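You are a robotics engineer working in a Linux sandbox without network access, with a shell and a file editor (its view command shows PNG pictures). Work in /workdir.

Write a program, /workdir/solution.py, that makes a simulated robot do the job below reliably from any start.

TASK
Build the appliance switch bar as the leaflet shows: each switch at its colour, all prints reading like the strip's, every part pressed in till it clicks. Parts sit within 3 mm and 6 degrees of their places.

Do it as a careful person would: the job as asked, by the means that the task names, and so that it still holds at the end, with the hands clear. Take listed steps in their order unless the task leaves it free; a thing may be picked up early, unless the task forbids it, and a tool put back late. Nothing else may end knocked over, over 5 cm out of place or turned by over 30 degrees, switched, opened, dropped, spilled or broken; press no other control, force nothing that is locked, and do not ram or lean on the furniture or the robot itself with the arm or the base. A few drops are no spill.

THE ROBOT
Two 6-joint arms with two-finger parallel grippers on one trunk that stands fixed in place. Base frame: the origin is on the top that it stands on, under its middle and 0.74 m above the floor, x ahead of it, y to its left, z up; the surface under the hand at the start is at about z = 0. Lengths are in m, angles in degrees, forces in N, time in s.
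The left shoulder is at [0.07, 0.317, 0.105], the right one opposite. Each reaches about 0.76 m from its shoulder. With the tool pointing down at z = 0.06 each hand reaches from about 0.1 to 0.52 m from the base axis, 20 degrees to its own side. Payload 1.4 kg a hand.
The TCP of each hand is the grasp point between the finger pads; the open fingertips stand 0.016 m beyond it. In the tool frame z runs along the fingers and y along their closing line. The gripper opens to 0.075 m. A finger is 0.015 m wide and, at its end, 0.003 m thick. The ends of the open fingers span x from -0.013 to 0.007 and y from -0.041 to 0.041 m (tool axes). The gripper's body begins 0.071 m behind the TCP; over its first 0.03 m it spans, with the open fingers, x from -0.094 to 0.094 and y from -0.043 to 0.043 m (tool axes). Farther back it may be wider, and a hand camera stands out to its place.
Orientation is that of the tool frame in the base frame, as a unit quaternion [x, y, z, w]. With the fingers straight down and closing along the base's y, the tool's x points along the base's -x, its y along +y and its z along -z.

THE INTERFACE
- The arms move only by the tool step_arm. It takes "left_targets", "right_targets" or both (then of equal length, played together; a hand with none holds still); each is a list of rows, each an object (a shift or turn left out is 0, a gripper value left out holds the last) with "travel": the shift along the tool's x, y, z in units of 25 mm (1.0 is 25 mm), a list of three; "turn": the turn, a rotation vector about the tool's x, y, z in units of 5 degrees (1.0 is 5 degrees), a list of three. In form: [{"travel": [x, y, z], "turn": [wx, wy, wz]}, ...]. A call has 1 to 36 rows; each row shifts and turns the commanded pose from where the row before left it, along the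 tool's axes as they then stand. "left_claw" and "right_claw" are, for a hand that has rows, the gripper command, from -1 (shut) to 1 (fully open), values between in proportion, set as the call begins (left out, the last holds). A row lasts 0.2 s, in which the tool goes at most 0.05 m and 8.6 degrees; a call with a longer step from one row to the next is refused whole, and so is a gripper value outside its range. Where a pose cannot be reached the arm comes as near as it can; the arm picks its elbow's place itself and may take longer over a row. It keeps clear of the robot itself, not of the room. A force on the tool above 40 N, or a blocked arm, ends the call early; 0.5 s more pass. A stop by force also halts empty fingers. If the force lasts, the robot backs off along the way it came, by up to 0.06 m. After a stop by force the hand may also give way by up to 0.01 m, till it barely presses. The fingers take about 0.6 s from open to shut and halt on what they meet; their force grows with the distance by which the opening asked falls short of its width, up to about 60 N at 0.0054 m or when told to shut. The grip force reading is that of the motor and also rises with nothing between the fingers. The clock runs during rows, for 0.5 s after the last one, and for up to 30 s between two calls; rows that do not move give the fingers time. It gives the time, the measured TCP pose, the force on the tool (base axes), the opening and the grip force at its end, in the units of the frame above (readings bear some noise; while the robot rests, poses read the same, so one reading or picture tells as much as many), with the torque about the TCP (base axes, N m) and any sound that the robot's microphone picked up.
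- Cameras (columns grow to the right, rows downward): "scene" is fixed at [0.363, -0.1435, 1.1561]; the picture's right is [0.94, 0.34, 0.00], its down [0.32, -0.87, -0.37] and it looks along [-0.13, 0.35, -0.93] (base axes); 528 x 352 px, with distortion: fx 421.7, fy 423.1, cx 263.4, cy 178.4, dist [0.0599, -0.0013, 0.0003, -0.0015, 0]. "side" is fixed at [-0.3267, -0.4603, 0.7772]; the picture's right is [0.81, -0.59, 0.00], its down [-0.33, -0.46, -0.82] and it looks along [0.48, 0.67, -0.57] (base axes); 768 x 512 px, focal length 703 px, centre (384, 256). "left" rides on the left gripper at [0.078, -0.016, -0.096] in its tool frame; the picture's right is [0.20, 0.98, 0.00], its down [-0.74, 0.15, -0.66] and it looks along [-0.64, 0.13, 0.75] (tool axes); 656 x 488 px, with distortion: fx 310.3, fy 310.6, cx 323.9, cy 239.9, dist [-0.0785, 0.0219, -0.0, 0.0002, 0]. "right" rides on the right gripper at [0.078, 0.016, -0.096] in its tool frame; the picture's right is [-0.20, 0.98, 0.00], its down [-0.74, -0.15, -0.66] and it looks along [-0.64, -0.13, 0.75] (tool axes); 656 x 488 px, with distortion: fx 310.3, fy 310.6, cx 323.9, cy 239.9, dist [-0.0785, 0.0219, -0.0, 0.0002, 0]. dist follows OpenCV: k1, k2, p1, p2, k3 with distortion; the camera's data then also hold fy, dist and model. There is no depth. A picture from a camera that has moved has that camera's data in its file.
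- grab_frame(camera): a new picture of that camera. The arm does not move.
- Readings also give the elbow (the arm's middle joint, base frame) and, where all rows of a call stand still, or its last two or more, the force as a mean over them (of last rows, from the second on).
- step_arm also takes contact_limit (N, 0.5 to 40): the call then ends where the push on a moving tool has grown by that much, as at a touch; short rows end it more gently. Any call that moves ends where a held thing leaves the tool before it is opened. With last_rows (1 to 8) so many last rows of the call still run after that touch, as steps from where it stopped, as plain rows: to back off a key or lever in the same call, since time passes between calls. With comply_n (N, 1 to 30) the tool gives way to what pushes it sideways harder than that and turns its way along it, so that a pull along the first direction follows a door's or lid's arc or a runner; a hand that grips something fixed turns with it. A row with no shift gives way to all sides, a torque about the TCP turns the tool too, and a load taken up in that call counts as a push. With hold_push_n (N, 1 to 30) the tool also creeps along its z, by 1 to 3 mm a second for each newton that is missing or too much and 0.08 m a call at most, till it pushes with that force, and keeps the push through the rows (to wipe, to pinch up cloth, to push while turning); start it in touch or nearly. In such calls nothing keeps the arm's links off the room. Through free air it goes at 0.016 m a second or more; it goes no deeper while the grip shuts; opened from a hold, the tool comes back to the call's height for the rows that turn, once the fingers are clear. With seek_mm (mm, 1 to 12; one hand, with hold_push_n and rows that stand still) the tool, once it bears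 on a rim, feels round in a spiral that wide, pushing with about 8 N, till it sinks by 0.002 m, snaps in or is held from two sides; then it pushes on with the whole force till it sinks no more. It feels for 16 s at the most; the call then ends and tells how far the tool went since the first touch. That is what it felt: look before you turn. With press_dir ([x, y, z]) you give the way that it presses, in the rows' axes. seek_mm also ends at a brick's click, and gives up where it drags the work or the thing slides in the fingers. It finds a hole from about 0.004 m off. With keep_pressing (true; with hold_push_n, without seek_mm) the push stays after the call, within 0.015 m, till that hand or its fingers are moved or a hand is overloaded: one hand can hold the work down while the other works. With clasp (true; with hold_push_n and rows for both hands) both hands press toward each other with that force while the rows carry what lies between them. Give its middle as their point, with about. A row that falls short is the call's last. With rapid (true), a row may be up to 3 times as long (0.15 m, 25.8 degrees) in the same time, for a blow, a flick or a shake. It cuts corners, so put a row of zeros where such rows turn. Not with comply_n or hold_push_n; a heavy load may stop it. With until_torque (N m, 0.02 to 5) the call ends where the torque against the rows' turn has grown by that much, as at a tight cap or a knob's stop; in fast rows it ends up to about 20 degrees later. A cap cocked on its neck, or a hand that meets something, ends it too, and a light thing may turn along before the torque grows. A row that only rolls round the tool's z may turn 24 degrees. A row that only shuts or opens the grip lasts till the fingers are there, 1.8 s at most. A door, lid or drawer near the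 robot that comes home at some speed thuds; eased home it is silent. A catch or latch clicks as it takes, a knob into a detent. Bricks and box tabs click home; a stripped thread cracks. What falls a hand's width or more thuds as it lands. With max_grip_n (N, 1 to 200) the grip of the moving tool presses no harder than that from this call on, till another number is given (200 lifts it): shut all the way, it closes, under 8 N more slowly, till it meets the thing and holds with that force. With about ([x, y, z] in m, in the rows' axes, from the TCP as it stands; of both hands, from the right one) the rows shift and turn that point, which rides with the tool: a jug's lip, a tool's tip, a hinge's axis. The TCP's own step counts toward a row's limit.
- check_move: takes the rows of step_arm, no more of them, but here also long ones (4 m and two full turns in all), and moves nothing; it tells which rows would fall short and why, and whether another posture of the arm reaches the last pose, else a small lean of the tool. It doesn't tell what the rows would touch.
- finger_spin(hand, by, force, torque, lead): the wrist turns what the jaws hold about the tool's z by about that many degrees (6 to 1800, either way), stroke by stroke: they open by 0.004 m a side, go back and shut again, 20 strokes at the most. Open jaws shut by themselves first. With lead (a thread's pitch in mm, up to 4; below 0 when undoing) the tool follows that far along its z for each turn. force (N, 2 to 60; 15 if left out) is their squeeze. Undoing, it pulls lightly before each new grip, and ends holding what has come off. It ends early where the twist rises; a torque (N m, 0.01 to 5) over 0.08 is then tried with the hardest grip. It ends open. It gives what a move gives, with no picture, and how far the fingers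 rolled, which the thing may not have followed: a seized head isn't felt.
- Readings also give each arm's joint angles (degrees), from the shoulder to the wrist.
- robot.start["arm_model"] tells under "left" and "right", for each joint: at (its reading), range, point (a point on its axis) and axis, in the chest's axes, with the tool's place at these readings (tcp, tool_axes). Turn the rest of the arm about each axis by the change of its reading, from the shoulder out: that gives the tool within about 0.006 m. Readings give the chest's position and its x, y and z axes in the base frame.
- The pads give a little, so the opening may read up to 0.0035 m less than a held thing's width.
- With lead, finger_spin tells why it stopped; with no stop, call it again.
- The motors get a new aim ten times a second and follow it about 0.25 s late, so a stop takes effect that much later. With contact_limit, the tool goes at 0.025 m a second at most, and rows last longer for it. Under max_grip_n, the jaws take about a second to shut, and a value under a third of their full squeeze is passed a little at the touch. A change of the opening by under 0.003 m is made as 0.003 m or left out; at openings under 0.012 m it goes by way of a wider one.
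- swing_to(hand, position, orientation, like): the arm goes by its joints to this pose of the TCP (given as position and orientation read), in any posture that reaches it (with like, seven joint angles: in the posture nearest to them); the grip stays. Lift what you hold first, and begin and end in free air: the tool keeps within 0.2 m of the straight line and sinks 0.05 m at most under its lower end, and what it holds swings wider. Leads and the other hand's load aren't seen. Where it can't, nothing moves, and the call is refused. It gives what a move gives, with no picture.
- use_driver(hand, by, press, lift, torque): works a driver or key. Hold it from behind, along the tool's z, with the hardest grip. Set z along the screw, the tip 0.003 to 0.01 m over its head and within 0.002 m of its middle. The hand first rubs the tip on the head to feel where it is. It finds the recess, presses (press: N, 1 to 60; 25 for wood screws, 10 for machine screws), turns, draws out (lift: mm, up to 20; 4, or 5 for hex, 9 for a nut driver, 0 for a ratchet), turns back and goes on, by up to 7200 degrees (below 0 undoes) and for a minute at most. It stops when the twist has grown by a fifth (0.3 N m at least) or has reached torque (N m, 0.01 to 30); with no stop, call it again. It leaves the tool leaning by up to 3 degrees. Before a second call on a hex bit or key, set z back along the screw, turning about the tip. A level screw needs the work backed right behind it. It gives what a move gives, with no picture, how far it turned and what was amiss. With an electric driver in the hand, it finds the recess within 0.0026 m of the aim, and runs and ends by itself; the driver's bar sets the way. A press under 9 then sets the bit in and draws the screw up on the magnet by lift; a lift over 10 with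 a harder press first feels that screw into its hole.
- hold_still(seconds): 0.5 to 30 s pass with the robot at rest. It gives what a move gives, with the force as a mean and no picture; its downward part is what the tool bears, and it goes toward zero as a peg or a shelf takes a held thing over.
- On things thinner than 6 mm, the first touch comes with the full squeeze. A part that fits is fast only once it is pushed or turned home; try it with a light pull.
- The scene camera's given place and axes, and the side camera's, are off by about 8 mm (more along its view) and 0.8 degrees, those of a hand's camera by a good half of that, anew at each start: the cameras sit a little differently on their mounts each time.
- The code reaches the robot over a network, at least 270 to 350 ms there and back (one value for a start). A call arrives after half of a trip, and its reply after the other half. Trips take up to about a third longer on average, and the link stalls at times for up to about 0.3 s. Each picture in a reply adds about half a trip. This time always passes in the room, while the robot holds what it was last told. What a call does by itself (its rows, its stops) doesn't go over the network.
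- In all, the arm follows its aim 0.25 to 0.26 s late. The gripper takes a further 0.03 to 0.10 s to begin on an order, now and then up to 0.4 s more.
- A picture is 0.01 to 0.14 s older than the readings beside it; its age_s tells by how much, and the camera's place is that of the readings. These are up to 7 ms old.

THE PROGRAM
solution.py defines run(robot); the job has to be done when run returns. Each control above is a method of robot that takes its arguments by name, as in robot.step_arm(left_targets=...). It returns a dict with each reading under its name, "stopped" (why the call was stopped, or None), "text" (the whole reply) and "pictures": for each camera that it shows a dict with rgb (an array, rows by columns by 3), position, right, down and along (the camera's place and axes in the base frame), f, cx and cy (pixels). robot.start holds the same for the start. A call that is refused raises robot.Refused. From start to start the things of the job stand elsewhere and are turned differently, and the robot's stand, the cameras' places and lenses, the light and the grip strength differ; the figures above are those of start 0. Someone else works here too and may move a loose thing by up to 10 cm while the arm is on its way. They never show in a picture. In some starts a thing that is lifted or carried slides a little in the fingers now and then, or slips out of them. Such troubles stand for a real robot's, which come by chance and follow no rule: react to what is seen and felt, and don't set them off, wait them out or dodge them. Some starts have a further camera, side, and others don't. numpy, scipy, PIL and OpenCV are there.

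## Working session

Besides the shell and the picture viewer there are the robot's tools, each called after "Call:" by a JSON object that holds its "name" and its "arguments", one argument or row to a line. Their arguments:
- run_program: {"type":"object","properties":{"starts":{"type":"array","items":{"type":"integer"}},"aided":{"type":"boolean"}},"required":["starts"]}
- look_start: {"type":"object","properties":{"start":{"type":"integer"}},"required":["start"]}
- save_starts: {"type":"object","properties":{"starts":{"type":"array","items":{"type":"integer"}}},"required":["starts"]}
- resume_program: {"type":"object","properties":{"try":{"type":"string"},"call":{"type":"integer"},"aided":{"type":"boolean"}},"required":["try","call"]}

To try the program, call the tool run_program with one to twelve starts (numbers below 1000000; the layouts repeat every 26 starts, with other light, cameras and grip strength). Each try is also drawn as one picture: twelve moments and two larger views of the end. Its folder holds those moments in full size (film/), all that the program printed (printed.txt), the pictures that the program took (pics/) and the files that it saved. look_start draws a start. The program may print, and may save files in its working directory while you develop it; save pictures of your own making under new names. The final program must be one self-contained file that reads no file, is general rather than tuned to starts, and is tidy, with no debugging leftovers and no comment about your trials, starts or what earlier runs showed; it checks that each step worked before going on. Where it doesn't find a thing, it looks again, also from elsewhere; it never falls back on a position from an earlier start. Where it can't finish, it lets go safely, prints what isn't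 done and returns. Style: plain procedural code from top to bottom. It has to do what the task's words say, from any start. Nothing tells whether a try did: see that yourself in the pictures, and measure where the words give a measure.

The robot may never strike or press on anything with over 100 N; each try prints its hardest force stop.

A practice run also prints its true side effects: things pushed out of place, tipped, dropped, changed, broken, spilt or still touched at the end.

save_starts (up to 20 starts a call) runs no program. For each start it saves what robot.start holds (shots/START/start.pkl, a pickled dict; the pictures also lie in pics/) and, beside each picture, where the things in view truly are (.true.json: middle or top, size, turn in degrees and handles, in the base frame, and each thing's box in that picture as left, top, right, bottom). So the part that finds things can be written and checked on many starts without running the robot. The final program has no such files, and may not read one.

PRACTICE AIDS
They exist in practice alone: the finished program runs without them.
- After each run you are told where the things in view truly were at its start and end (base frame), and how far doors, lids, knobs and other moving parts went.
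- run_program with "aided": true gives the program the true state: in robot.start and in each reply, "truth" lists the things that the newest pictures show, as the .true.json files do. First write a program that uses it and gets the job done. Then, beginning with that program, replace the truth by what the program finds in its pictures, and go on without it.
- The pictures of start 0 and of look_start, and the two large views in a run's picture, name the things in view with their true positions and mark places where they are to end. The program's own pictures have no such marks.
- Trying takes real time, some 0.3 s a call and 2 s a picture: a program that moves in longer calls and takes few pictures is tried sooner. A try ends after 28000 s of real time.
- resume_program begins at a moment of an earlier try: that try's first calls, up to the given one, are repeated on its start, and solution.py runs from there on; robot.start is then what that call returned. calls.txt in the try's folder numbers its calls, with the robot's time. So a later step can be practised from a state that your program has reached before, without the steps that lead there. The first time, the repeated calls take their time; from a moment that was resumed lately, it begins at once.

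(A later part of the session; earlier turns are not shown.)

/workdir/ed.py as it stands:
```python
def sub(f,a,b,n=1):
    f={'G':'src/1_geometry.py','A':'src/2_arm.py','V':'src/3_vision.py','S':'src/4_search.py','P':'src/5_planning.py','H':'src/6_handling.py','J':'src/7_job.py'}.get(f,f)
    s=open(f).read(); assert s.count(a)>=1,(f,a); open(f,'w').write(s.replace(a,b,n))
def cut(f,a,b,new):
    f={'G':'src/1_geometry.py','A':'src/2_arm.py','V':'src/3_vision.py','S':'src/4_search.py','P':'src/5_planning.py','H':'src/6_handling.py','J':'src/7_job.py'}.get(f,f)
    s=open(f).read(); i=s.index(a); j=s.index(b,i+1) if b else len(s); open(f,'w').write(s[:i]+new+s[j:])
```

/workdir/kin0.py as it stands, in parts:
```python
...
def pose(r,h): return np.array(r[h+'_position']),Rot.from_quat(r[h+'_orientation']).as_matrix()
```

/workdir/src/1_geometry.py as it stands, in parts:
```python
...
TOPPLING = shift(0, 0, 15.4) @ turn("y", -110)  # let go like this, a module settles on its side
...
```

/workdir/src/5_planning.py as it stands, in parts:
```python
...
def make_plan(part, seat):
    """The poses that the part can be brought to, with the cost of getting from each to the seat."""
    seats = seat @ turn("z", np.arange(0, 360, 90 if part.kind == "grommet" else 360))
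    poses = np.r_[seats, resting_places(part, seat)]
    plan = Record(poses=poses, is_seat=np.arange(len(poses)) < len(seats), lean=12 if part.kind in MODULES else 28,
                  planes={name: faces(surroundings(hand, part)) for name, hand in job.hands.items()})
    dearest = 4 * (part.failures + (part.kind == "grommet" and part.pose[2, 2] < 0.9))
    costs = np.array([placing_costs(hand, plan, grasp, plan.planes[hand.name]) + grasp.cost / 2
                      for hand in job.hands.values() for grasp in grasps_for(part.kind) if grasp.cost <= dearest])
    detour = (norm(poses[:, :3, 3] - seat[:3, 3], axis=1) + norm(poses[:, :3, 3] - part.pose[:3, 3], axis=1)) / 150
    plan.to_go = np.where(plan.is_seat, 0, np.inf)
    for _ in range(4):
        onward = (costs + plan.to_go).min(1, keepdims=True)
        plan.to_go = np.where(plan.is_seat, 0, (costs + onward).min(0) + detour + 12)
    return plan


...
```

```bash
cd /workdir; export OMP_NUM_THREADS=1; python - <<'E'
from ed import *
sub('P','''    dearest = 4 * (part.failures + (part.kind == "grommet" and part.pose[2, 2] < 0.9))
''','''    dearest = 4 * (part.failures + (part.pose[2, 2] < (0.9 if part.kind == "grommet" else -0.9)))
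''')
sub('P','''    plan.to_go = np.where(plan.is_seat, 0, np.inf)
    for _ in range(4):
        onward = (costs + plan.to_go).min(1, keepdims=True)
        plan.to_go = np.where(plan.is_seat, 0, (costs + onward).min(0) + detour + 12)
''','''    topples = np.isclose(poses[:, 2, 2], TOPPLING[2, 2])
    plan.to_go = np.select([plan.is_seat, topples], [0, 100 + detour], np.inf)
    for _ in range(4):
        onward = (costs + plan.to_go).min(1, keepdims=True)
        plan.to_go = np.minimum(plan.to_go, (costs + onward).min(0) + detour + 12)
''')
E
time python p3.py 037_start94 90 module 20 3 & python p3.py 037_start92 100 module 20 3; wait
```

```text
3 tsUS nn(2,-117) tsUS tUS tsUS nn(271,-216) tsUS DtUS tUS tUS tsUS tsUS tsUS tUS tsUS tsUS tUS tsUS tsUS tsUS
3 tUS DtsUS nn(-164,-75) tUS nn(271,-216) tUS nn(40,-141) tUS tUS DtUS tsUS tUS tUS tUS tsUS tUS nn(-112,-86) tUS tUS tUS
real	0m53.041s
user	0m52.390s
sys	0m0.072s
```

```bash
cd /workdir; cat src/3_vision.py
```

```text
# ---------------------------------------------------------------- fitting shapes to pictures

def make_view(picture, camera=None):
    """An undistorted picture with its camera's pose and maps of its edges by direction."""
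    lens = np.array([(picture["f"], 0, picture["cx"]), (0, picture.get("fy", picture["f"]), picture["cy"]), (0, 0, 1)])
    size = picture["rgb"].shape[1::-1]
    distortion = np.array(picture.get("dist", np.zeros(5)), float)
    maps = cv2.initUndistortRectifyMap(lens, distortion, None, lens, size, cv2.CV_32F)
    rgb = cv2.remap(picture["rgb"].astype(np.float32), *maps, cv2.INTER_CUBIC, borderMode=cv2.BORDER_REPLICATE)
    rgb = cv2.GaussianBlur(np.clip(rgb, 0, 255), (0, 0), 0.6)
    if camera is None:
        camera = shift(*np.multiply(picture["position"], 1000))
        axes = np.transpose([picture[k] for k in ("right", "down", "along")])
        camera[:3, :3] = Rotation.from_matrix(axes).as_matrix()
    return Record(rgb=rgb, lens=lens, size=np.array(size), camera=camera, screens=[], edge_maps={})


def edge_maps(view, blur):
    if 0 not in view.edge_maps:
        soft = cv2.GaussianBlur(np.sqrt(view.rgb + 8), (0, 0), 0.7)
        dx, dy = (cv2.Sobel(soft, cv2.CV_32F, k, 1 - k, scale=1 / 8) for k in (1, 0))
        xx, xy, yy = ((a * b).sum(2) for a, b in ((dx, dx), (dx, dy), (dy, dy)))
        strength, angle = (xx + yy) / (xx + yy + 0.12), np.arctan2(2 * xy, xx - yy)
        view.edge_maps[0] = [strength * np.maximum(np.cos(angle - np.float32(k * np.pi / 4)), 0) ** 2 for k in range(8)]
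    if blur not in view.edge_maps:
        kernel = cv2.getStructuringElement(cv2.MORPH_ELLIPSE, (blur | 1, blur | 1))
        maps = np.array([cv2.GaussianBlur(cv2.dilate(one, kernel), (0, 0), blur / 2) for one in view.edge_maps[0]])
        maps -= 0.6 * maps.mean(0)
        maps[:, [0, -1]] = maps[:, :, [0, -1]] = 0
        view.edge_maps[blur] = maps
    return view.edge_maps[blur]


def project(view, points, pose=np.eye(4)):
    seen = carry(inv(view.camera) @ pose, points) @ view.lens.T
    return seen[..., :2] / np.maximum(seen[..., 2:], 1e-3)


def in_frame(view, pixels, border):
    return ((pixels > border) & (pixels < view.size - 1 - border)).all(-1)


def colours_at(view, pixels):
    pixels = np.atleast_3d(pixels.astype(np.float32)).reshape(len(pixels), -1, 2)
    return cv2.remap(view.rgb, pixels, None, cv2.INTER_LINEAR, borderMode=cv2.BORDER_REPLICATE)


def visible_edges(view, shape, pose, screens=None):
    """The shape's edge points that can be seen, with the edges' normals in the picture."""
    pixels = project(view, shape.points, pose)
    along = project(view, shape.points + shape.directions, pose) - pixels
    length = norm(along, axis=1)
    shown = in_frame(view, pixels, 4) & (length > 0.15)
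    if shape.planes is not None:
        shown[shown] = ~hidden(shape.planes, shape.points[shown], (inv(pose) @ view.camera)[:3, 3])
    if screens is not None:
        shown[shown] = ~hidden(screens, carry(pose, shape.points[shown]), view.camera[:3, 3])
    return shape.points[shown], along[shown, ::-1] * (-1, 1) / length[shown, None]


def rate(view, shape, poses, blur, screens=None, most=160):
    """How well each of some like poses of the shape lies on the picture's edges."""
    points, normals = visible_edges(view, shape, poses[0], screens)
    if len(points) < 12:
        return np.zeros(len(poses))
    every = len(points) // most + 1
    layer = np.round(np.arctan2(normals[::every, 1], normals[::every, 0]) * 8 / np.pi).astype(int) % 8

    def score(some):
        x, y = np.moveaxis(np.clip(project(view, points[::every], some) + 0.5, 0, view.size - 1).astype(int), -1, 0)
        return edge_maps(view, blur)[layer, y, x].mean(1)

    return in_batches(score, poses)


def edge_offsets(view, pixels, normals, reach):
    """How far along its normal the picture has an edge for each pixel, and how far to trust it."""
    steps = np.arange(-reach - 2.0, reach + 3)
    across = pixels[:, None] + steps[:, None] * normals[:, None]
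    profile = sum(colours_at(view, across + k * normals[:, None, ::-1] * (-1, 1)) for k in (-2, 0, 2)) / 3
    slope = norm(profile[:, 2:] - profile[:, :-2], axis=2) / 2
    middle = slope[:, 1:-1]
    contrast = middle / np.sqrt(profile[:, 2:-2].mean(2) / 128 + 0.15)
    peaks = (middle >= slope[:, :-2]) & (middle > slope[:, 2:]) & (contrast > 4.5)
    merit = peaks * np.sqrt(contrast) * np.exp(-(steps[2:-2] / reach) ** 2)
    row, best = np.arange(len(pixels)), merit.argmax(1)
    a, b, c = (slope[row, best + k] for k in range(3))
    trust = peaks[row, best] * np.minimum(1, contrast[row, best] / 16)
    return np.where(trust > 0, steps[best + 2] + 0.5 * (a - c) / np.minimum(a - 2 * b + c, -1e-6), 0), trust


def align(view, shape, pose, pivot, doubt, screens=None, move=np.zeros(6), reaches=(6, 4, 3, 2, 2)):
    """Moves the shape about the pivot, within the doubt, till its edges lie on the picture's."""
    local, prior = inv(pivot) @ pose, np.diag(1 / np.square(doubt))
    for reach in reaches:
        points, normals = visible_edges(view, shape, pivot @ twist(move) @ local, screens)
        if len(points) < 12:
            return Record(pose=pose, score=0, count=0)
        pixels = project(view, points, pivot @ twist(move) @ local)
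        offsets, trust = edge_offsets(view, pixels, normals, reach)
        nudged = project(view, points, pivot @ twist(move + np.eye(6) * 0.01) @ local)
        slope = ((nudged - pixels) * normals).sum(2).T / 0.01
        change = np.zeros(6)
        for _ in range(4):
            misses = offsets - slope @ change
            weights = trust / (1 + (misses * 4 / reach) ** 2) ** 2 * 4 / reach ** 2
            knowledge = slope.T @ (slope * weights[:, None])
            change = np.linalg.solve(knowledge + prior, slope.T @ (weights * offsets) - prior @ move)
        move = move + change
    hits = (trust > 0) & (np.abs(misses) < 0.8)
    return Record(pose=pivot @ twist(move) @ local, score=hits.mean(), count=len(points), knowledge=knowledge)


def best_of(fits):
    return max(fits, key=lambda one: one.score, default=None)


def fit(view, shape, pose, pivot, doubt, screens=None, enough=0.7, tries=3):
    """Like align, but if that fails it searches the whole doubt from coarse to fine."""
    doubt = np.array(doubt, float)
    best = align(view, shape, pose, pivot, doubt, screens)
    for _ in range(tries):
        if best.score >= enough:
            break
        moves = np.zeros((1, 6))
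        for blur, share in ((9, 1), (5, 0.4), (3, 0.15)):
            parents = moves[job.random.integers(len(moves), size=2500)]
            moves = np.r_[moves, parents + job.random.normal(size=parents.shape) * doubt * share]
            moves = moves[np.argsort(-rate(view, shape, pivot @ twist(moves) @ inv(pivot) @ pose, blur, screens))[:12]]
        best = best_of([best] + [align(view, shape, pose, pivot, doubt, screens, move) for move in moves[[0, 5]]])
    return best


def calibrate_mount(hand, view):
    """Finds where the camera sits on the gripper from the edges of the fingers."""
    edges = []
    for side, corners in ((-1, [(7.44, 2.83, 15.96), (6.8, 0, 15.96), (7.57, 7.74, -11.82), (7.62, 21.11, -44),
                                (-4.98, -0.4, 14.61), (-45.9, 2.05, -32)]),
                          (1, [(7.77, 2.69, 15.7), (6.78, 0, 15.7), (8.08, 7.29, -11.96), (8.21, 22.11, -48),
                               (-4.59, -0.38, 14.54), (-45.5, 1.83, -32)])):
        corners = (np.array(corners) + (0, hand.width / 2, 0)) * (1, side * hand.side, 1)
        edges += list(corners[[(0, 2), (2, 3), (0, 1), (4, 5)], :])
    points, directions = spread_along(edges, 1)
    fingers = Record(points=points, directions=directions, planes=None)
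    view.camera = hand.mount
    result = fit(view, fingers, np.eye(4), shift(*hand.mount[:3, 3]), (5, 5, 5, 0.3, 0.3, 0.3), enough=0.9)
    if result.score > 0.6:
        hand.mount = inv(result.pose) @ hand.mount
    return result.score > 0.6


def built_shape():
    """The bar with all that has been fitted to it so far."""
    pieces = [(BAR, np.eye(4))]
    pieces += [(SHAPES[part.kind], part.pose) for part in job.parts if part.fitted and part.kind != "grommet"]
    return Record(points=np.concatenate([carry(pose, shape.points) for shape, pose in pieces]),
                  directions=np.concatenate([shape.directions @ pose[:3, :3].T for shape, pose in pieces]),
                  planes=faces(np.concatenate([carry(pose, shape.solids) for shape, pose in pieces])))


def fit_bar(view, bar, tool, doubt, screens, thorough):
    """Most of the bar's edges run along it and still match when it is off lengthwise, so slid fits are tried too."""
    first = fit(view, bar, np.eye(4), tool, doubt, screens, *((0.82, 10) if thorough else (0.65, 2)))
    moves = untwist(inv(tool) @ shift((-6, -3, 3, 6), 0, 0) @ first.pose @ tool)
    slid = best_of(align(view, bar, np.eye(4), tool, doubt, screens, move) for move in moves)
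    return slid if slid.score > first.score + 0.04 else first


def look(hand):
    """A picture from the hand, placed by the bar where that is in sight, else by the arm's model."""
    picture = take_picture(hand.name)
    tool = tool_at(hand, hand.q)
    view = make_view(picture, tool @ hand.mount)
    gripper = list(gripper_solids(hand.width))
    held = [] if hand.held is None else list(carry(hand.grip, SHAPES[hand.held.kind].solids))
    screens = faces([*carry(tool, np.array(gripper + held)), *arm_solids(hand, hand.q)[:-2], *LEAFLETS])
    slope = sensitivity(hand, hand.q)
    floor = np.array([0.45, 0.45, 0.45, 0.17, 0.17, 0.17])
    doubt = np.sqrt(np.diag(slope @ hand.doubt @ slope.T) + 4 * floor ** 2)
    bar = built_shape()
    view.placed = False
    if len(visible_edges(view, bar, np.eye(4), screens)[0]) > 70:
        result = fit_bar(view, bar, tool, doubt, screens, not hand.calibrated)
        view.placed = result.score > (0.5 if hand.calibrated else 0.62) and result.count > 70
        if view.placed:
            tool = inv(result.pose) @ tool
            learn(hand, hand.q, tool, np.diag(floor ** 2) + 4 * inv(result.knowledge + np.eye(6) * 1e-3))
    view.hand, view.tool, view.camera = hand, tool, tool @ hand.mount
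    view.bias = inv(tool) @ tool_at(hand, hand.q)
    if hand.held is not None:
        hand.held.pose = tool @ hand.grip
    view.screens = [*carry(tool, np.array(gripper)), *arm_solids(hand, hand.q)[:-2]]
    view.doubt = np.where(view.placed, floor * 2, doubt)
    if view.placed:
        read_strip(view)
    return view


def search_bar(view):
    """The best fit of the bar on the bench, if any, in the frame that the view's camera is given in."""
    places = lattice(np.arange(120, 460, 6), np.arange(-150, 520, 6))
    places = places[np.argsort(norm(places - places.mean(0), axis=1))]
    blur = 3 if view.camera[2, 3] > 600 else 9
    board = np.r_[lattice((-150, -138, 138, 150), (-30, 0, 30), [18]), lattice(np.arange(-120, 121, 40), [45], [18])]
    guesses = []
    for angle in np.arange(-126, -53, 4):
        poses = shift(*places.T, 0) @ turn("z", angle)
        poses = poses[in_frame(view, project(view, poses[:, :3, 3]), 20)]
        if len(poses):
            red, green, _ = np.moveaxis(colours_at(view, project(view, board, poses)), -1, 0)
            scores = rate(view, BAR, poses, blur) * (red > 1.13 * green).mean(1)
            guesses += [(scores[k], poses[k]) for k in np.argsort(-scores)[:40:10]]
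    guesses.sort(key=lambda guess: -guess[0])
    doubt = (8, 8, 8, 1, 1, 3) if blur == 3 else (15, 15, 12, 4, 4, 4)
    return best_of(fit(view, BAR, pose, pose, doubt, tries=int(blur > 3))
                   for score, pose in guesses[:12] if score > 0.6 * guesses[0][0])


# ---------------------------------------------------------------- recognising the parts

LEGIBLE = 1000  # the evidence for a module's kind once its print has been read


def hue_name(colours):
    """The rocker colour of each pixel, or "" where it is too pale or too dark for one."""
    hue, saturation, value = cv2.cvtColor(np.float32(colours).reshape(-1, 1, 3) / 255, cv2.COLOR_RGB2HSV)[:, 0].T
    names = np.select([(hue < 14) | (hue > 330), (hue > 38) & (hue < 66) & (saturation > 0.6),
                       (hue > 112) & (hue < 170) & (saturation > 0.42), (hue > 195) & (hue < 250)], COLOURS, "")
    return np.where((saturation > 0.33) & (saturation * value > 0.1), names, "")


def commonest_hue(colours, share):
    names = hue_name(colours)
    best = max(COLOURS, key=lambda name: (names == name).sum())
    return best if (names == best).mean() > share else "fuse"


def read_print(view, pose, kind):
    """1 where the module's print (a word over a bar) is upright, -1 where it is upside down, 0 where illegible."""
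    patch = lattice(np.arange(-7.5, 7.6, 0.5), np.arange(-13, 13.1, 0.5), [FLANGE + (0.25 if kind == "fuse" else 3)])
    grey = colours_at(view, project(view, patch, pose)).mean(2).reshape(31, 53) * (-1 if kind == "yellow" else 1)
    x, y = np.abs(patch[:, 0]).reshape(31, 53)[4:-4, 4:-4], patch[:, 1].reshape(31, 53)[4:-4, 4:-4]
    if kind == "fuse":
        ink = 1.0 * (x < 5.8) * (np.abs(y - 6.4) < 2.3) + (x < 4.8) * (np.abs(y + 7.5) < 0.9)
    else:
        ink = 0.4 * (np.abs(y - 6.3) < 1.7) + (x < 3.6) * (np.abs(y + 7.6) < 1.4)
    grey, *prints = (cv2.GaussianBlur(one, (0, 0), 1) - cv2.GaussianBlur(one, (0, 1), 7)
                     for one in map(np.float32, (grey, ink, ink[:, ::-1])))
    upright, reverse = (cv2.matchTemplate(grey, one, cv2.TM_CCOEFF_NORMED).max() for one in prints)
    return np.sign(upright - reverse) * (max(upright, reverse) > 0.82 and abs(upright - reverse) > 0.1)


def read_module(view, part, screens):
    """Reads a module's colour and which way its print runs. Glare hides colours, so their lack counts for little."""
    eye = (inv(part.pose) @ view.camera)[:3, 3]
    face = lattice(np.arange(-7.5, 8), np.arange(-12.5, 13), [FLANGE + 1.5])
    rim = np.r_[lattice([-9.6, 9.6], np.arange(-12.5, 13), [FLANGE + 1.7]),
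                lattice(np.arange(-7.5, 8), [-14.3, 14.3], [FLANGE + 1.7])]
    outward = np.where(np.abs(rim[:, 0]) > 9, np.sign(rim[:, 0]) * eye[0], np.sign(rim[:, 1]) * eye[1])
    points, facing = np.r_[face, rim], np.r_[np.full(len(face), eye[2] - FLANGE), 2 * outward] / norm(eye)
    pixels = project(view, points, part.pose)
    shown = (facing > 0.25) & in_frame(view, pixels, 2) & ~hidden(SHAPES["module"].planes, points, eye, 0.6)
    shown &= ~hidden(screens, carry(part.pose, points), view.camera[:3, 3], 1)
    area = facing[shown].sum() * (view.lens[0, 0] / norm(eye)) ** 2
    if area < 25:
        return
    kind = commonest_hue(colours_at(view, pixels[shown]), 0.35)
    way = read_print(view, part.pose, kind) if shown[:len(face)].mean() > 0.85 and area > 150 else 0
    evidence = LEGIBLE if way else min(area, 600) if kind != "fuse" else 25 * (area > 250)
    if evidence > 0.7 * part.evidence:
        part.kind, part.evidence = kind, evidence
    if way < 0:
        part.pose = part.pose @ turn("z", 180)


def read_strip(view):
    """Notes the colour of the strip's mark at each slot that is in full view; a fuse has none."""
    screens = screens_for(view)
    for x, votes in zip(SLOTS, job.strip):
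        points = lattice(x + np.arange(-8, 9, 4), (-38, -35.5), [18.2])
        pixels = project(view, points)
        if in_frame(view, pixels, 4).all() and not hidden(screens, points, view.camera[:3, 3]).any():
            votes.append(commonest_hue(colours_at(view, pixels), 0.5))


def screens_for(view, part=None):
    others = [carry(other.pose, SHAPES[other.kind].solids) for other in job.parts if other is not part]
    return faces([*view.screens, *BAR.solids, *LEAFLETS, *(solid for solids in others for solid in solids)])


def is_bench(colours):
    """The bench is a pale green."""
    red, green, blue = np.moveaxis(np.log(colours + 6), -1, 0)
    greenness = green - (red + blue) / 2
    return (greenness > 0.075) & (greenness < 0.5) & (red - green < 0.04)


def looks_right(view, kind, pose, screens):
    """Whether the picture has the part's colour where it would be: white on a module's top, black on a grommet."""
    if kind in FRAMES:
        return True
    if kind == "grommet":
        points = carry(pose, circle(0, 0, CAP / 2, 9))
    else:
        solids = carry(pose, SHAPES[kind].solids)
        quads = sides(solids[:2])[faces(solids[:2])[..., 2].T > 0.6]
        rims = np.concatenate([quads, (quads + np.roll(quads, 1, 1)) / 2], 1)
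        points = (0.86 * rims + 0.14 * rims.mean(1, keepdims=True)).reshape(-1, 3)
        screens = np.concatenate([screens, faces(solids)], 1)
    points = points[in_frame(view, project(view, points), 2) & ~hidden(screens, points, view.camera[:3, 3])]
    everything = view.rgb[::8, ::8].reshape(-1, 3)
    if len(points) < 3 or not is_bench(everything).any():
        return False
    colours = colours_at(view, project(view, points))[:, 0]
    brightness = np.percentile(colours.mean(1), 65) / np.median(everything[is_bench(everything)].mean(1))
    return brightness < 0.8 if kind == "grommet" else brightness > 0.88 and is_bench(colours).mean() < 0.6


def fixtures(kind, form="solids"):
    """The planes of what a part of this kind could lie on or against."""
    parts = [part for part in job.parts if part.fitted or part.kind in FRAMES and part.kind != kind]
    solids = [solid for part in parts for solid in carry(part.pose, getattr(SHAPES[part.kind], form))]
    return faces([*BAR.solids, *RACK, *LEAFLETS, *solids])


def on_support(kind, points):
    """The points, brought to the height of the bench or the level surface above it."""
    planes, points = fixtures(kind, "hull"), np.multiply(points, (1.0, 1.0, 0.0))
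    levels = (BOX_TOP + GRID_THICK, FLOOR, 18, 12, 6)
    points[:, 2] = np.select([distance(planes, points + (0, 0, z - 2)) < 0 for z in levels], levels)
    return points


def at_rest(part):
    """The part's pose, set down on what is under it, if it is close to a way of resting there."""
    up = part.pose[2, :3]
    for rest in RESTS[part.kind]:
        ups = (rest @ turn("z", np.arange(0, 360, 3 if part.kind == "grommet" else 180)))[:, 2, :3]
        for height in rest[2, 3] + np.r_[0, on_support(part.kind, [part.pose[:3, 3]])[:, 2]]:
            if (ups @ up).max() > 0.99 and abs(part.pose[2, 3] - height) < 4:
                pose = part.pose @ twist(np.r_[0, 0, 0, np.degrees(np.cross(ups[(ups @ up).argmax()], up))])
                return raised(pose, height - pose[2, 3])
    return None


def least_score(kind):
    """The share of its edges that a part must show; a black one shows few."""
    return 0.44 if kind == "grommet" else 0.53


def new_part(kind, pose, score):
    return Record(kind=kind, pose=pose, score=score, fitted=False, evidence=0, failures=0, misses=0)


def could_lie(kind, pose, planes, leeway):
    """Whether the part would neither float nor be sunk into something."""
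    points = carry(pose, SHAPES[kind].points)
    return -leeway < min(distance(planes, points).min(), points[:, 2].min()) < leeway + 4


def match(view, kind, places, turns, screens, doubt, tried, blur):
    """The fits that pass for a part at one of the places, turned in one of the ways."""
    shape, planes, guesses = SHAPES[kind], fixtures(kind), []
    places = places[np.argsort(norm(places - places.mean(0), axis=1))]
    for turned in turns:
        poses = shift(*places.T) @ turned
        scores = rate(view, shape, poses, blur, most=70)
        guesses.append((scores.max(), poses[scores.argmax()].copy()))
    guesses.sort(key=lambda guess: -guess[0])
    results = [fit(view, shape, pose, shift(*pose[:3, 3]), np.hypot(doubt, view.doubt), screens, tries=int(blur > 5))
               for _, pose in guesses[:tried]]
    return [new_part(kind, result.pose, result.score) for result in results
            if result.score > least_score(kind) and result.count > (80 if blur > 5 else 30)
            and could_lie(kind, result.pose, planes, 2.8 + view.doubt[2])
            and looks_right(view, kind, result.pose, screens)]


def search_resting(view, kind, place, screens):
    """Fits of a module or grommet that rests on something level about this place."""
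    places, found = on_support(kind, lattice(np.arange(-18, 19, 3), np.arange(-18, 19, 3), [0]) + place), []
    blur = 3 if norm(view.camera[:3, 3] - places[0]) > 230 else 5
    for rest in RESTS[kind]:
        angles = np.arange(0, 360 if abs(rest[2, 2]) < 0.9 else 180 if kind == "module" else 1, 10)
        turns = turn("z", angles) @ shift(*-carry(rest, (0, 0, -5 * (kind == "module")))[:2], 0) @ rest
        found += match(view, kind, places, turns, screens, (4, 4, 1, 1, 1, 8), 5 if rest is ON_SIDE else 2, blur)
    highest = 8 if kind == "grommet" else 26
    return [part for part in found if part.score > 0.6 or at_rest(part) is not None and part.pose[2, 3] < highest]


def search_fallen(view, kind, screens, around=None):
    """Fits of a module or grommet that lies on or against whatever stands on the bench, a module in any pose."""
    eye, bench = view.camera[:3, 3], is_bench(view.rgb)
    brightness = view.rgb.mean(2) / np.median(view.rgb.mean(2)[bench]) if bench.any() else bench
    alike = ~bench & (view.rgb[..., 0] < 1.2 * view.rgb[..., 1])
    alike &= brightness < 0.8 if kind == "grommet" else brightness > 0.35
    places = lattice(np.arange(*BENCH[:2], 4), np.arange(*BENCH[2:], 4), (13, 31, 70, 84))
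    places = places[norm(places - eye, axis=1) < 300 if around is None else norm(places - around, axis=1) < 32]
    places = places[in_plain_sight(view, places)]
    x, y = project(view, places).astype(int).T
    places = places[cv2.blur(alike.astype(np.float32), (25, 25))[y, x] > 0.35]
    gap = np.minimum(distance(fixtures(kind), places), places[:, 2])
    places = places[(gap > 4) & (gap < 20) & ~hidden(screens, places, eye, -3)]
    spins = Rotation.from_quat(job.random.normal(size=(1200, 4))).as_rotvec()
    turns, found = twist(np.degrees(np.c_[0 * spins, spins])) @ shift(0, 0, 5), []
    while len(places) > 5:
        near = norm(places - places[0], axis=1) < (60 if kind in MODULES else 32)
        if kind in MODULES:
            found += match(view, kind, places[near], turns, screens, (4, 4, 6, 8, 8, 8), 16, 9)
        else:
            found += search_resting(view, kind, places[near].mean(0), screens)
        places = places[~near]
    return [part for part in found if part.score > least_score(kind) + 0.18]


def refit(view, part, share=0.65):
    """Looks for the part close to where it was. Gives True, False, or None if that place is out of sight."""
    shape, screens = SHAPES[part.kind], screens_for(view, part)
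    whole = (~hidden(shape.planes, shape.points, (inv(part.pose) @ view.camera)[:3, 3])).sum()
    if len(visible_edges(view, shape, part.pose, screens)[0]) < whole * (0.3 if part.kind in FRAMES else share):
        return None
    pose, doubt = at_rest(part), (2.5, 2.5, 1, 1, 1, 4)
    if pose is None:
        pose, doubt = part.pose, doubt if part.kind in FRAMES and part.pose[2, 2] > 0.999 else (3, 3, 3, 4, 4, 4)
    result = fit(view, shape, pose, shift(*pose[:3, 3]), np.hypot(doubt, view.doubt), screens, 0.68, 2)
    if result.score < least_score(part.kind) or not looks_right(view, part.kind, result.pose, screens):
        return False
    part.pose, part.score = result.pose, result.score
    if part.kind in MODULES:
        read_module(view, part, screens)
    return True


def reconsider(view, part, score):
    """Whether another pose at its place suits the part better.
    A grommet looks much alike in all its poses, and next to a fixture a module may lean."""
    screens, place = screens_for(view, part), part.pose[:3, 3]
    rivals = search_resting(view, "grommet", place, screens) if part.kind == "grommet" else []
    if part.kind in MODULES and distance(fixtures(part.kind), carry(part.pose, SHAPES[part.kind].points)).min() < 8:
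        rivals += search_fallen(view, part.kind, screens, place)
    best = best_of(rival for rival in rivals if rival.score > score + 0.07 and is_new(rival, part))
    if best is not None:
        dbg('  RECONSIDERED', '%.2f -> %.2f' % (score, best.score), part.pose[2, :3], best.pose[2, :3], best.pose[:3, 3] - place)
        part.pose, part.score, part.evidence = best.pose, best.score, min(part.evidence, LEGIBLE - 1)
    return best is not None


def in_plain_sight(view, points):
    rays = view.camera[:3, 3] - points
    ranges = norm(rays, axis=1)
    return (in_frame(view, project(view, points), 22) & (ranges < 400) & (rays[:, 2] > 0.55 * ranges)
            & ~hidden(faces(view.screens), points, view.camera[:3, 3], 7))


def forget(part):
    job.parts = [other for other in job.parts if other is not part]


def is_new(part, but=None):
    place = part.pose[:3, 3]
    others = [other for other in job.parts if other.kind not in FRAMES and other is not but]
    return is_over_bench(place, 8) and all(norm(place - other.pose[:3, 3]) > 18 for other in others)


def adopt(view, found):
    """Adds the best of some fits to the list of parts, and gives it."""
    part = best_of(filter(is_new, found))
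    if part is not None:
        if part.kind in MODULES:
            read_module(view, part, screens_for(view))
        job.parts.append(part)
    return part


def search_frame(view, kind):
    """The grid or the plate, wherever it lies or leans in this view, or None."""
    shape, screens, planes = SHAPES[kind], screens_for(view), fixtures(kind)
    levels = (0, 12, 24, 36, BOX_TOP, 62)
    places = lattice(np.arange(BENCH[0] + 100, BENCH[1] - 100, 5), np.arange(-150, BENCH[3], 5), levels)
    places = places[in_frame(view, project(view, places), 0) & (norm(places - view.camera[:3, 3], axis=1) < 380)]
    places = places[np.argsort(norm(project(view, places) - view.size / 2, axis=1))]
    found = []
    for roll in (0, -20, 20, -40, 40, -60, 60) if len(places) else ():
        guesses = []
        for angle in range(-90, 90, 4):
            poses = shift(*places.T) @ turn("z", angle) @ turn("x", roll)
            scores = rate(view, shape, poses, 9, most=60)
            likely = [k for k in np.argsort(-scores)[:160:4] if could_lie(kind, poses[k], planes, 10)]
            guesses += zip(scores[likely[:3]], poses[likely[:3]])
        guesses.sort(key=lambda guess: -guess[0])
        results = [fit(view, shape, pose, pose, (6, 6, 8, 8, 5, 3), screens, tries=1) for _, pose in guesses[:12]]
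        found += [new_part(kind, result.pose, result.score) for result in results if result.count > 90
                  and result.score > 0.68 and could_lie(kind, result.pose, planes, 2.8 + view.doubt[2])]
        if found and best_of(found).score > 0.8:
            break
    return best_of(found)


def notice(view, but=None):
    """Brings the list of loose parts up to date with what this view shows."""
    for part in [part for part in job.parts if not part.fitted and part is not view.hand.held and part is not but]:
        if in_plain_sight(view, part.pose[None, :3, 3])[0] and refit(view, part) is False and part.kind not in FRAMES:
            forget(part)
    for kind in set(FRAMES) - {part.kind for part in job.parts}:
        job.parts += filter(None, [search_frame(view, kind)])
    pixels = lattice(np.arange(3, view.size[0], 4), np.arange(3, view.size[1], 4))
    pixels = pixels[~is_bench(colours_at(view, pixels)[:, 0])]
    rays = np.c_[pixels, np.ones(len(pixels))] @ (view.camera[:3, :3] @ inv(view.lens)).T
    eye = view.camera[:3, 3]
    rays = rays[rays[:, 2] < -0.5 * norm(rays, axis=1)]
    points = eye + rays * (12 - eye[2]) / rays[:, 2:]
    points = points[is_over_bench(points) & (norm(points - eye, axis=1) < 420)]
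    held = [carry(part.pose, solid) for part in job.parts if part is view.hand.held for solid in SHAPES[part.kind].hull]
    known = faces([*view.screens, *held, *surroundings(view.hand)])
    on_bench = eye + (points - eye) * (eye[2] - 1) / (eye[2] - 12)
    points = points[~hidden(known, on_bench, eye, 3)]
    for _ in range(8):
        if len(points) < 8:
            break
        areas = (4 * norm(points - eye, axis=1) / view.lens[0, 0]) ** 2
        near = norm(points[::3, None] - points, axis=2) < 20
        if (near @ areas).max() < 130:
            break
        place = points[near[(near @ areas).argmax()]].mean(0)
        fits = [search_resting(view, kind, place, screens_for(view)) for kind in ("module", "grommet")]
        part = adopt(view, sum(fits, []))
        if part is not None:
            points = points[~hidden(faces(carry(part.pose, SHAPES[part.kind].hull)), points, eye, 4)]
        points = points[norm(points - place, axis=1) > 22]
```

```bash
cd /workdir; cat src/4_search.py; cat mk.sh dev.py c1.py c2.py sm.py fn.sh fin.py
```

```text
# ---------------------------------------------------------------- looking round

def park(hand):
    """Folds the arm where it is, then swings it aside."""
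    anchor(hand)
    follow(hand, [np.r_[hand.aim[0], FOLDED[1:5], hand.aim[5]], hand.aside])


def make_room_for(hand):
    other = job.hands["right" if hand.name == "left" else "left"]
    if np.abs(other.q - other.aside).max() > 5:
        travel(other, other.aside)


def reach_any(hand, postures):
    """Goes to the first of some postures that there is a clear way to."""
    for q in postures[:4]:
        try:
            travel(hand, q, 75)
            return True
        except Trouble:
            continue
    return False


def viewpoints(hand, target, ranges, margin=20):
    """Clear postures from which the hand's camera sees a point, the nearest first."""
    angle, tilt, reach = lattice(np.arange(0, 360, 15), (-25, -12, 0, 12, 25), ranges).T
    sight = np.outer(reach, (-0.33, 0.05 * hand.side, 0.94)) + hand.mount[:3, 3]
    q = joints_for(hand, shift(*target) @ turn("z", angle) @ turn("y", tilt) @ DOWN @ shift(*-sight.T))
    q = q[slack(q) > 1]
    if len(q):
        planes = faces(surroundings(hand))
        q = q[clearance(hand, q, planes, 75, load_points(hand)) > margin]
        eyes = (tool_at(hand, q) @ hand.mount)[:, :3, 3]
        q = q[[not hidden(planes, [np.add(target, (0, 0, 20))], eye)[0] for eye in eyes]]
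    return q[np.argsort(norm((q - hand.q) * EFFORT, axis=1))]


def view_from(hand, q):
    """The view that the hand's camera would have in a posture, without its picture."""
    tool = tool_at(hand, q)
    return Record(camera=tool @ hand.mount, lens=hand.lens, size=hand.size, screens=carry(tool, gripper_solids(75)))


def find_bar():
    """Finds the bar roughly, and with that where the arms stand in its frame."""
    hand = job.hands["left"]
    for swing in (None, -10, -45, 25):
        if swing is None:
            view = make_view(take_picture("scene"))
        else:
            follow(hand, [np.array([swing, -25, 115, 85, 0, 0.0])])
            view = make_view(take_picture("left"), hand.read @ hand.mount)
        result = search_bar(view)
        if result is not None and result.score > 0.4:
            heading = np.degrees(np.arctan2(result.pose[1, 0], result.pose[0, 0]))
            level = shift(*result.pose[:2, 3], 0) @ turn("z", heading)
            for each in job.hands.values():
                each.stand, each.errors, each.doubt = inv(level) @ each.foot, 0 * ERROR_SIZES, np.diag(ERROR_SIZES ** 2)
                # The tool itself is nearly where it is read, whatever the joints' offsets.
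                q = np.array([0, 15, 100, 65, 0, 0.0])
                learn(each, q, tool_at(each, q), np.diag(np.square([14, 14, 5, 30, 30, 30])))
            if calibrate_arm(hand):
                return
    raise Trouble("the bar was not found")


def calibrate_arm(hand):
    """Looks at the bar from unlike postures."""
    make_room_for(hand)
    nearest = np.clip(hand.stand[0, 3], -70, 100)
    tried, sights = [], 0
    for attempt in range(10):
        target = (nearest + (job.random.uniform(-50, 50) if attempt else 0), 0, 40)
        q = viewpoints(hand, target, (190, 230) if attempt < 5 else (190, 240, 290), 25 if sights else 45 - 2 * attempt)
        if len(q):
            novelty = np.min([norm(q - old, axis=1) for old in tried], 0) if tried else -norm(q[:, 4:], axis=1)
            reach_any(hand, q[np.argsort(0.2 * norm(q - hand.q, axis=1) - np.minimum(novelty, 70))])
            tried.append(hand.q)
            sights += look(hand).placed
            hand.calibrated = sights >= 2
        if sights == 4:
            break
    hand.usable = hand.calibrated
    return hand.calibrated


def call_on(hand):
    """Readies an arm for work."""
    make_room_for(hand)
    if not hand.calibrated and not calibrate_arm(hand):
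        raise Trouble("the %s arm can't see the bar" % hand.name)


def explore(found, around=None, fallen=None):
    """Looks over the bench, or the part of it round a place, till found() holds.
    Failing that, the pictures are searched for a part of the fallen kind in any pose."""
    cells = lattice(np.arange(BENCH[0] + 20, BENCH[1] - 40, 30), np.arange(BENCH[2] + 50, BENCH[3] - 20, 30), [20])
    if around is not None:
        cells = cells[norm(cells[:, :2] - around[:2], axis=1) < 130]
    cells[distance(BAR.planes, cells) < 8, 2] = 62
    for hand in job.hands.values():
        cells = cells[distance(faces(arm_solids(hand, hand.q)[:5]), cells) > 8]
    views = []
    for hand, reach in zip(job.hands.values(), (570, 520)):
        for _ in range(20):
            mine = norm(cells[:, :2] - hand.stand[:2, 3], axis=1) < reach
            if found() or not mine.any():
                break
            if not hand.calibrated and not calibrate_arm(hand):
                break
            make_room_for(hand)
            first = np.argmin(np.where(mine, norm(cells - tool_at(hand, hand.q)[:3, 3], axis=1), np.inf))
            target = cells[mine & (norm(cells - cells[first], axis=1) < 150)].mean(0)
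            choices = viewpoints(hand, target, (240, 280))[:60]
            if not len(choices):
                choices = viewpoints(hand, cells[first], (180, 240, 300))[:60]
            gains = [in_plain_sight(view_from(hand, q), cells).sum() for q in choices]
            if reach_any(hand, choices[np.argsort(-np.divide(gains, 150 + norm((choices - hand.q) * EFFORT, axis=1)))]):
                view = look(hand)
                notice(view)
                view.edge_maps.clear()
                views.append(view)
                seen = in_plain_sight(view, cells) & ~hidden(faces([*BAR.solids, *LEAFLETS]), cells, view.camera[:3, 3])
            else:
                seen = np.zeros(len(cells), bool)
            cells = cells[~seen & ((np.arange(len(cells)) != first) | (seen.sum() > 3))]
    if views and fallen in (*MODULES, "grommet") and not found():
        fits = []
        for view in views:
            fits += [(view, part) for part in search_fallen(view, fallen, screens_for(view)) if is_new(part)]
            view.edge_maps.clear()
        if fits:
            view, part = max(fits, key=lambda pair: pair[1].score)
            adopt(view, [part])
        dbg('  FALLEN', fallen, found() and (job.parts[-1].pose[:3, 3], job.parts[-1].pose[2, :3], job.parts[-1].score))
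    return found()


def get_ready(robot):
    job.robot, job.reading = robot, robot.start
    for name in ("left", "right"):
        set_up_hand(name)
    take_reading(robot.start)
    for hand in job.hands.values():
        view = make_view(robot.start["pictures"][hand.name])
        hand.lens, hand.size = view.lens, view.size
        known = calibrate_mount(hand, view)
        park(hand)
        if not known:
            calibrate_mount(hand, make_view(take_picture(hand.name)))
    find_bar()
    # The frames are looked for on the rack first. Like every part, they are taken only where they are then seen.
    job.parts += [new_part(kind, pose, 0) for kind, pose in RACK_PLACES.items()]
#!/bin/bash
# mk.sh [extra files]: builds solution.py with the development hooks
cat src/[1-9]*.py "$@" dev.py > solution.py && python -m py_compile solution.py && wc -l solution.py


# ==== development hooks (not part of the final program)
import pickle as _pk, time as _tm, traceback as _tb, copy as _cp, atexit as _ax
np.set_printoptions(suppress=True, linewidth=200, precision=1)
_SEEN = set(); _LOG = []; _TXT = open('dev.txt', 'w'); _N = [0]
def dbg(*a):
    print('[%d %.0fs v%d]' % (_N[0], job.reading['time'] if job.reading else 0, len(_LOG) - 1), *a, file=_TXT, flush=True)
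class _Spy:
    def __init__(s, r): s._r = r; s.start = r.start; s.Refused = r.Refused
    def __getattr__(s, k):
        def f(**kw):
            _N[0] += 1; r = getattr(s._r, k)(**kw)
            if k in ('grab_frame', 'check_move') and (k not in _SEEN or r.get('heard')): _SEEN.add(k); dbg('  KEYS', k, r.get('heard'), list(r))
            if k == 'grab_frame': s.pic = r['pictures'][kw['camera']]; s.truth = r.get('truth')
            elif k == 'check_move': pass
            else:
                known = ('time', 'left_', 'right_', 'chest', 'left joints', 'right joints')
                extra = [l for l in r['text'].split('\n') if l and not l.startswith(known)]
                if extra or r['stopped']: dbg('  REPLY', k, r['stopped'], '|', extra, [x for x in r if not x.startswith(known) and x not in ('text', 'stopped', 'pictures')])
            return r
        return f
_look = look
def look(hand):
    v = _look(hand); p = dict(job.robot.pic); p['rgb'] = cv2.imencode('.png', p['rgb'])[1]
    _LOG.append(dict(pic=p, tool=v.tool, camera=v.camera, placed=v.placed, doubt=v.doubt, screens=v.screens, hand=_cp.copy(hand), hands={k: _cp.copy(h) for k, h in job.hands.items()},
                     parts=[_cp.copy(x) for x in job.parts], held=[x is hand.held for x in job.parts], call=_N[0], bias=v.bias, clicks=job.clicks, strip=_cp.deepcopy(job.strip), truth=job.robot.truth))
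    dbg('look', hand.name, 'at', v.tool[:3, 3], 'q', hand.q.round(), 'placed' if v.placed else 'doubt %s' % v.doubt, 'bias', untwist(v.bias))
    return v
def _parts():
    for p in job.parts: dbg('   part', p.kind, p.pose[:3, 3], 'z', p.pose[:3, 2], 'y', p.pose[:3, 1], 'score %.2f' % p.score, 'ev %d' % p.evidence, 'FITTED' if p.fitted else '')
_run = run
def run(robot):
    t = _tm.time()
    try: _run(_Spy(robot))
    except Exception:
        dbg(_tb.format_exc()); print(_tb.format_exc()[-500:])
    finally:
        _parts(); dbg('real time %.0f cpu %.0f mem %d' % (_tm.time() - t, _tm.process_time(), __import__('resource').getrusage(0).ru_maxrss // 1000)); _pk.dump(_LOG, open('views.pkl', 'wb'))

_CH = Record(rnd=None, n={}, on=False)
_follow0, _step0, _travel0 = follow, step, travel
def travel(hand, *a, **k):
    _CH.on = hand.held is not None
    try: return _travel0(hand, *a, **k)
    finally: _CH.on = False
def step(hand, commands, **options):
    if _CH.on and hand.held is not None and len(commands) > 5 and not options:
        if _CH.rnd is None: _CH.rnd = np.random.default_rng(int(abs(job.hands['left'].stand[0, 3]) * 1000))
        kind = hand.held.kind; group = 'module' if kind in MODULES else kind
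        q = unchain(inv(hand.foot) @ np.array(commands)); at = (tool_at(hand, q) @ hand.grip)[:, :3, 3]
        ok = np.arange(len(at)) < len(at) - 4; ok[:2] = False
        if group == 'module': ok &= (np.abs(at[:, 0]) < 180) & (np.abs(at[:, 1]) < 70) | (np.abs(at[:, 0]) < 280) & (at[:, 1] > 70)
        if ok.any() and _CH.n.get(group, 0) < DROPS[group] and _CH.rnd.random() < (0.45 if group == "module" else 1.0):
            _CH.n[group] = _CH.n.get(group, 0) + 1; r = _CH.rnd.choice(np.flatnonzero(ok))
            _step0(hand, commands[:r + 1]); _step0(hand, commands[r:r + 4], **{hand.name + '_claw': 1.0}); _step0(hand, [np.eye(4)] * 5, **{hand.name + '_claw': -1.0})
            hand.anchored = False; dbg('DROP', kind, at[r])
            raise Trouble('left the tool')
    return _step0(hand, commands, **options)
DROPS = dict(module=0, grommet=1, grid=1, plate=0)
# sm.py RUN : one line of events a start
import sys,glob,re,collections
for d in sorted(sum((glob.glob(f'runs/{a}*') for a in sys.argv[1:]),[])):
    out=[];last=None;n=0
    for l in open(d+'/dev.txt'):
        m=re.match(r'\[(\d+) (\d+)s v(-?\d+)\] *(.*)',l)
        if not m:
            if 'Error' in l: out.append(l.strip())
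            continue
        t=m[4];e=None
        if t.startswith('TROUBLE'): e='!'+('slip' if 'left the tool' in t else t[8:].replace('the part ','').replace('the ','')[:22])
        elif t.startswith('FITTED'): e=t.split()[1][:3].upper()+('' if t.split()[2]==t.split()[4] else '?')
        elif t.startswith('DROP'): e='\n   DROP-'+t.split()[1][:3]
        elif t.startswith('RECONS'): e='recons'
        elif t.startswith('FALLEN'): e='fallen'+('?' if 'False' in t else '')
        elif t.startswith('NOGRASP'): e='nograsp'
        elif t.startswith('PUT BACK'): e='putback'
        elif t.startswith('PRESS'): e='press'
        elif t.startswith('SHOVE'): e='shove'
        elif t.startswith('BLOCKED'): e='b'
        elif t.startswith('SEEK'): e='seek'
        elif t.startswith('refit False'): e='lost'
        elif t.startswith('PICK'): e='.'
        elif 'pop' in t and 'heard' in t: e='POP'
        elif t.startswith('real'): e=' '+t
        if e=='.': out.append('.'); last=None
        elif e and e==last: n+=1; out[-1]=re.sub(r'(x\d+)?(@\d+ )$',r'x%d\2'%n,out[-1])
        elif e: out.append(e+('@'+m[3] if e[0] in '!nlpPs' and e!='PLA' else '')+' '); last=e; n=1
    s=''.join(out); print(d[5:],s if len(s)<1300 else s[:600]+' ... '+s[-250:])
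f () 
{ 
    awk -v a=$2 -v b=$3 '{ if (match($0,/ v[0-9]+\]/)) { v=substr($0,RSTART+2,RLENGTH-3)+0; if (v>=a && v<=b) print } }' runs/$1/dev.txt | grep -vE "${4:-look|   part}" | cut -c1-${5:-120}
}
# fin.py [out]: the sources without the debugging calls
import ast,glob,sys,re
s=''.join(open(f).read() for f in sorted(glob.glob('src/[1-9]*.py')))
L=s.split('\n'); drop=set()
for n in ast.walk(ast.parse(s)):
    if isinstance(n,ast.Expr) and isinstance(n.value,ast.Call) and getattr(n.value.func,'id','') in('dbg','_parts'):
        drop|=set(range(n.lineno-1,n.end_lineno))
s='\n'.join(l for k,l in enumerate(L) if k not in drop)
t=ast.parse(s)
for n in ast.walk(t):
    if isinstance(n,ast.ExceptHandler) and n.name and not any(isinstance(m,ast.Name) and m.id==n.name for m in ast.walk(n)):
        L=s.split('\n'); L[n.lineno-1]=L[n.lineno-1].replace(' as '+n.name,''); s='\n'.join(L)
assert 'dbg' not in s and '_parts(' not in s
open(sys.argv[1] if sys.argv[1:] else 'solution.py','w').write(s); compile(s,'s','exec')
print(s.count('\n'),'lines; longest',max(map(len,s.split('\n'))), 'over 130:', sum(len(l)>130 for l in s.split('\n')))
```

```bash
cd /workdir; ./mk.sh
```

```text
1955 solution.py
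```

Call:
{"name": "run_program", "arguments": {
  "starts": [94,95]
}}

```text
start 94: the program ran to its end; ended at 4939 s after 2299 calls; force stops 0; side effects: none; picture: runs/038_start94/film.png
truly, at the start (base frame, m): cable grommet middle [0.145, 0.23, 0.008], turned 62.0 degrees; cable grommet middle [0.211, 0.227, 0.008], turned 52.0 degrees; grid frame middle [0.42, 0.465, 0.017], turned -90.0 degrees; red oven switch module middle [0.084, 0.062, 0.012], turned 78.0 degrees; blue fridge switch module middle [0.275, 0.573, 0.012], turned 180.0 degrees; green washer switch module middle [0.394, 0.688, 0.012], turned -106.0 degrees; yellow hood switch module middle [0.189, 0.542, 0.012], turned -128.0 degrees; fuse module middle [0.166, 0.442, 0.012], turned -179.0 degrees; fuse module middle [0.183, 0.633, 0.012], turned 93.0 degrees; fuse module middle [0.435, -0.03, 0.012], turned -170.0 degrees; fuse module middle [0.285, 0.75, 0.012], turned 108.0 degrees; clip-on face plate middle [0.42, 0.155, 0.017], turned -90.0 degrees; red tap valve middle [0.415, -0.25, 0.035], turned -90.0 degrees; cross handle middle [0.33, -0.265, 0.007], turned -100.0 degrees; blue tap valve middle [0.415, -0.18, 0.035], turned -90.0 degrees; spout bush middle [0.33, -0.175, 0.011], turned -90.0 degrees
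truly, at the end (base frame, m): cable grommet middle [0.285, 0.37, 0.024], turned 44.0 degrees; cable grommet middle [0.285, 0.25, 0.024], turned 50.0 degrees; grid frame middle [0.285, 0.31, 0.053], turned -90.0 degrees; red oven switch module middle [0.285, 0.401, 0.053], turned -90.0 degrees; blue fridge switch module middle [0.285, 0.349, 0.053], turned -90.0 degrees; green washer switch module middle [0.285, 0.297, 0.053], turned -90.0 degrees; yellow hood switch module middle [0.285, 0.245, 0.053], turned -90.0 degrees; fuse module middle [0.285, 0.375, 0.052], turned -90.0 degrees; fuse module middle [0.285, 0.323, 0.052], turned -90.0 degrees; fuse module middle [0.285, 0.219, 0.052], turned -90.0 degrees; fuse module middle [0.285, 0.271, 0.052], turned -90.0 degrees; clip-on face plate middle [0.284, 0.311, 0.062], turned -90.0 degrees; pillar base ring middle [0.245, -0.275, 0.004], turned -90.0 degrees; cross handle middle [0.33, -0.265, 0.007], turned -100.0 degrees; blue index button middle [0.245, -0.2, 0.008], turned -90.0 degrees; spout bush middle [0.33, -0.175, 0.011], turned -90.0 degrees
Not done, as no plate could be fitted: face plate.

start 95: the program ran to its end; ended at 1910 s after 948 calls; force stops 0; side effects: grid plate is still touched; picture: runs/038_start95/film.png
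truly, at the start (base frame, m): cable grommet middle [0.415, -0.299, 0.008], turned -47.0 degrees; cable grommet middle [0.191, -0.089, 0.008], turned 111.0 degrees; grid frame middle [0.42, 0.265, 0.017], turned -90.0 degrees; red oven switch module middle [0.339, -0.287, 0.012], turned -149.0 degrees; blue fridge switch module middle [0.294, 0.294, 0.012], turned 23.0 degrees; green washer switch module middle [0.167, 0.305, 0.012], turned -98.0 degrees; yellow hood switch module middle [0.428, 0.53, 0.012], turned -71.0 degrees; fuse module middle [0.144, 0.218, 0.012], turned -156.0 degrees; fuse module middle [0.135, 0.134, 0.012], turned 82.0 degrees; fuse module middle [0.279, -0.072, 0.012], turned 174.0 degrees; fuse module middle [0.262, 0.466, 0.012], turned 89.0 degrees; clip-on face plate middle [0.419, -0.05, 0.017], turned -91.0 degrees; blue tap valve middle [0.415, -0.38, 0.035], turned -90.0 degrees; spout bush middle [0.33, -0.375, 0.011], turned -90.0 degrees; valve shroud middle [0.255, -0.325, 0.017], turned -90.0 degrees; red tap valve middle [0.415, -0.45, 0.035], turned -90.0 degrees
truly, at the end (base frame, m): cable grommet middle [0.285, 0.17, 0.024], turned -93.0 degrees; cable grommet middle [0.285, 0.05, 0.024], turned -172.0 degrees; grid frame middle [0.285, 0.11, 0.053], turned -90.0 degrees; red oven switch module middle [0.285, 0.201, 0.053], turned -90.0 degrees; blue fridge switch module middle [0.285, 0.149, 0.053], turned -90.0 degrees; green washer switch module middle [0.285, 0.097, 0.053], turned -90.0 degrees; yellow hood switch module middle [0.285, 0.045, 0.053], turned -90.0 degrees; fuse module middle [0.285, 0.071, 0.052], turned -91.0 degrees; fuse module middle [0.285, 0.123, 0.052], turned -90.0 degrees; fuse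 module middle [0.285, 0.019, 0.052], turned -90.0 degrees; fuse module middle [0.285, 0.175, 0.052], turned -90.0 degrees; clip-on face plate middle [0.414, -0.033, 0.091], turned -90.0 degrees; valve shroud middle [0.255, -0.325, 0.017], turned -90.0 degrees; leaflet middle [0.576, -0.06, 0.133], turned 90.0 degrees; spout bush middle [0.33, -0.375, 0.011], turned -90.0 degrees; blue index button middle [0.245, -0.4, 0.008], turned -90.0 degrees
Not done, as no plate could be fitted: face plate.
```

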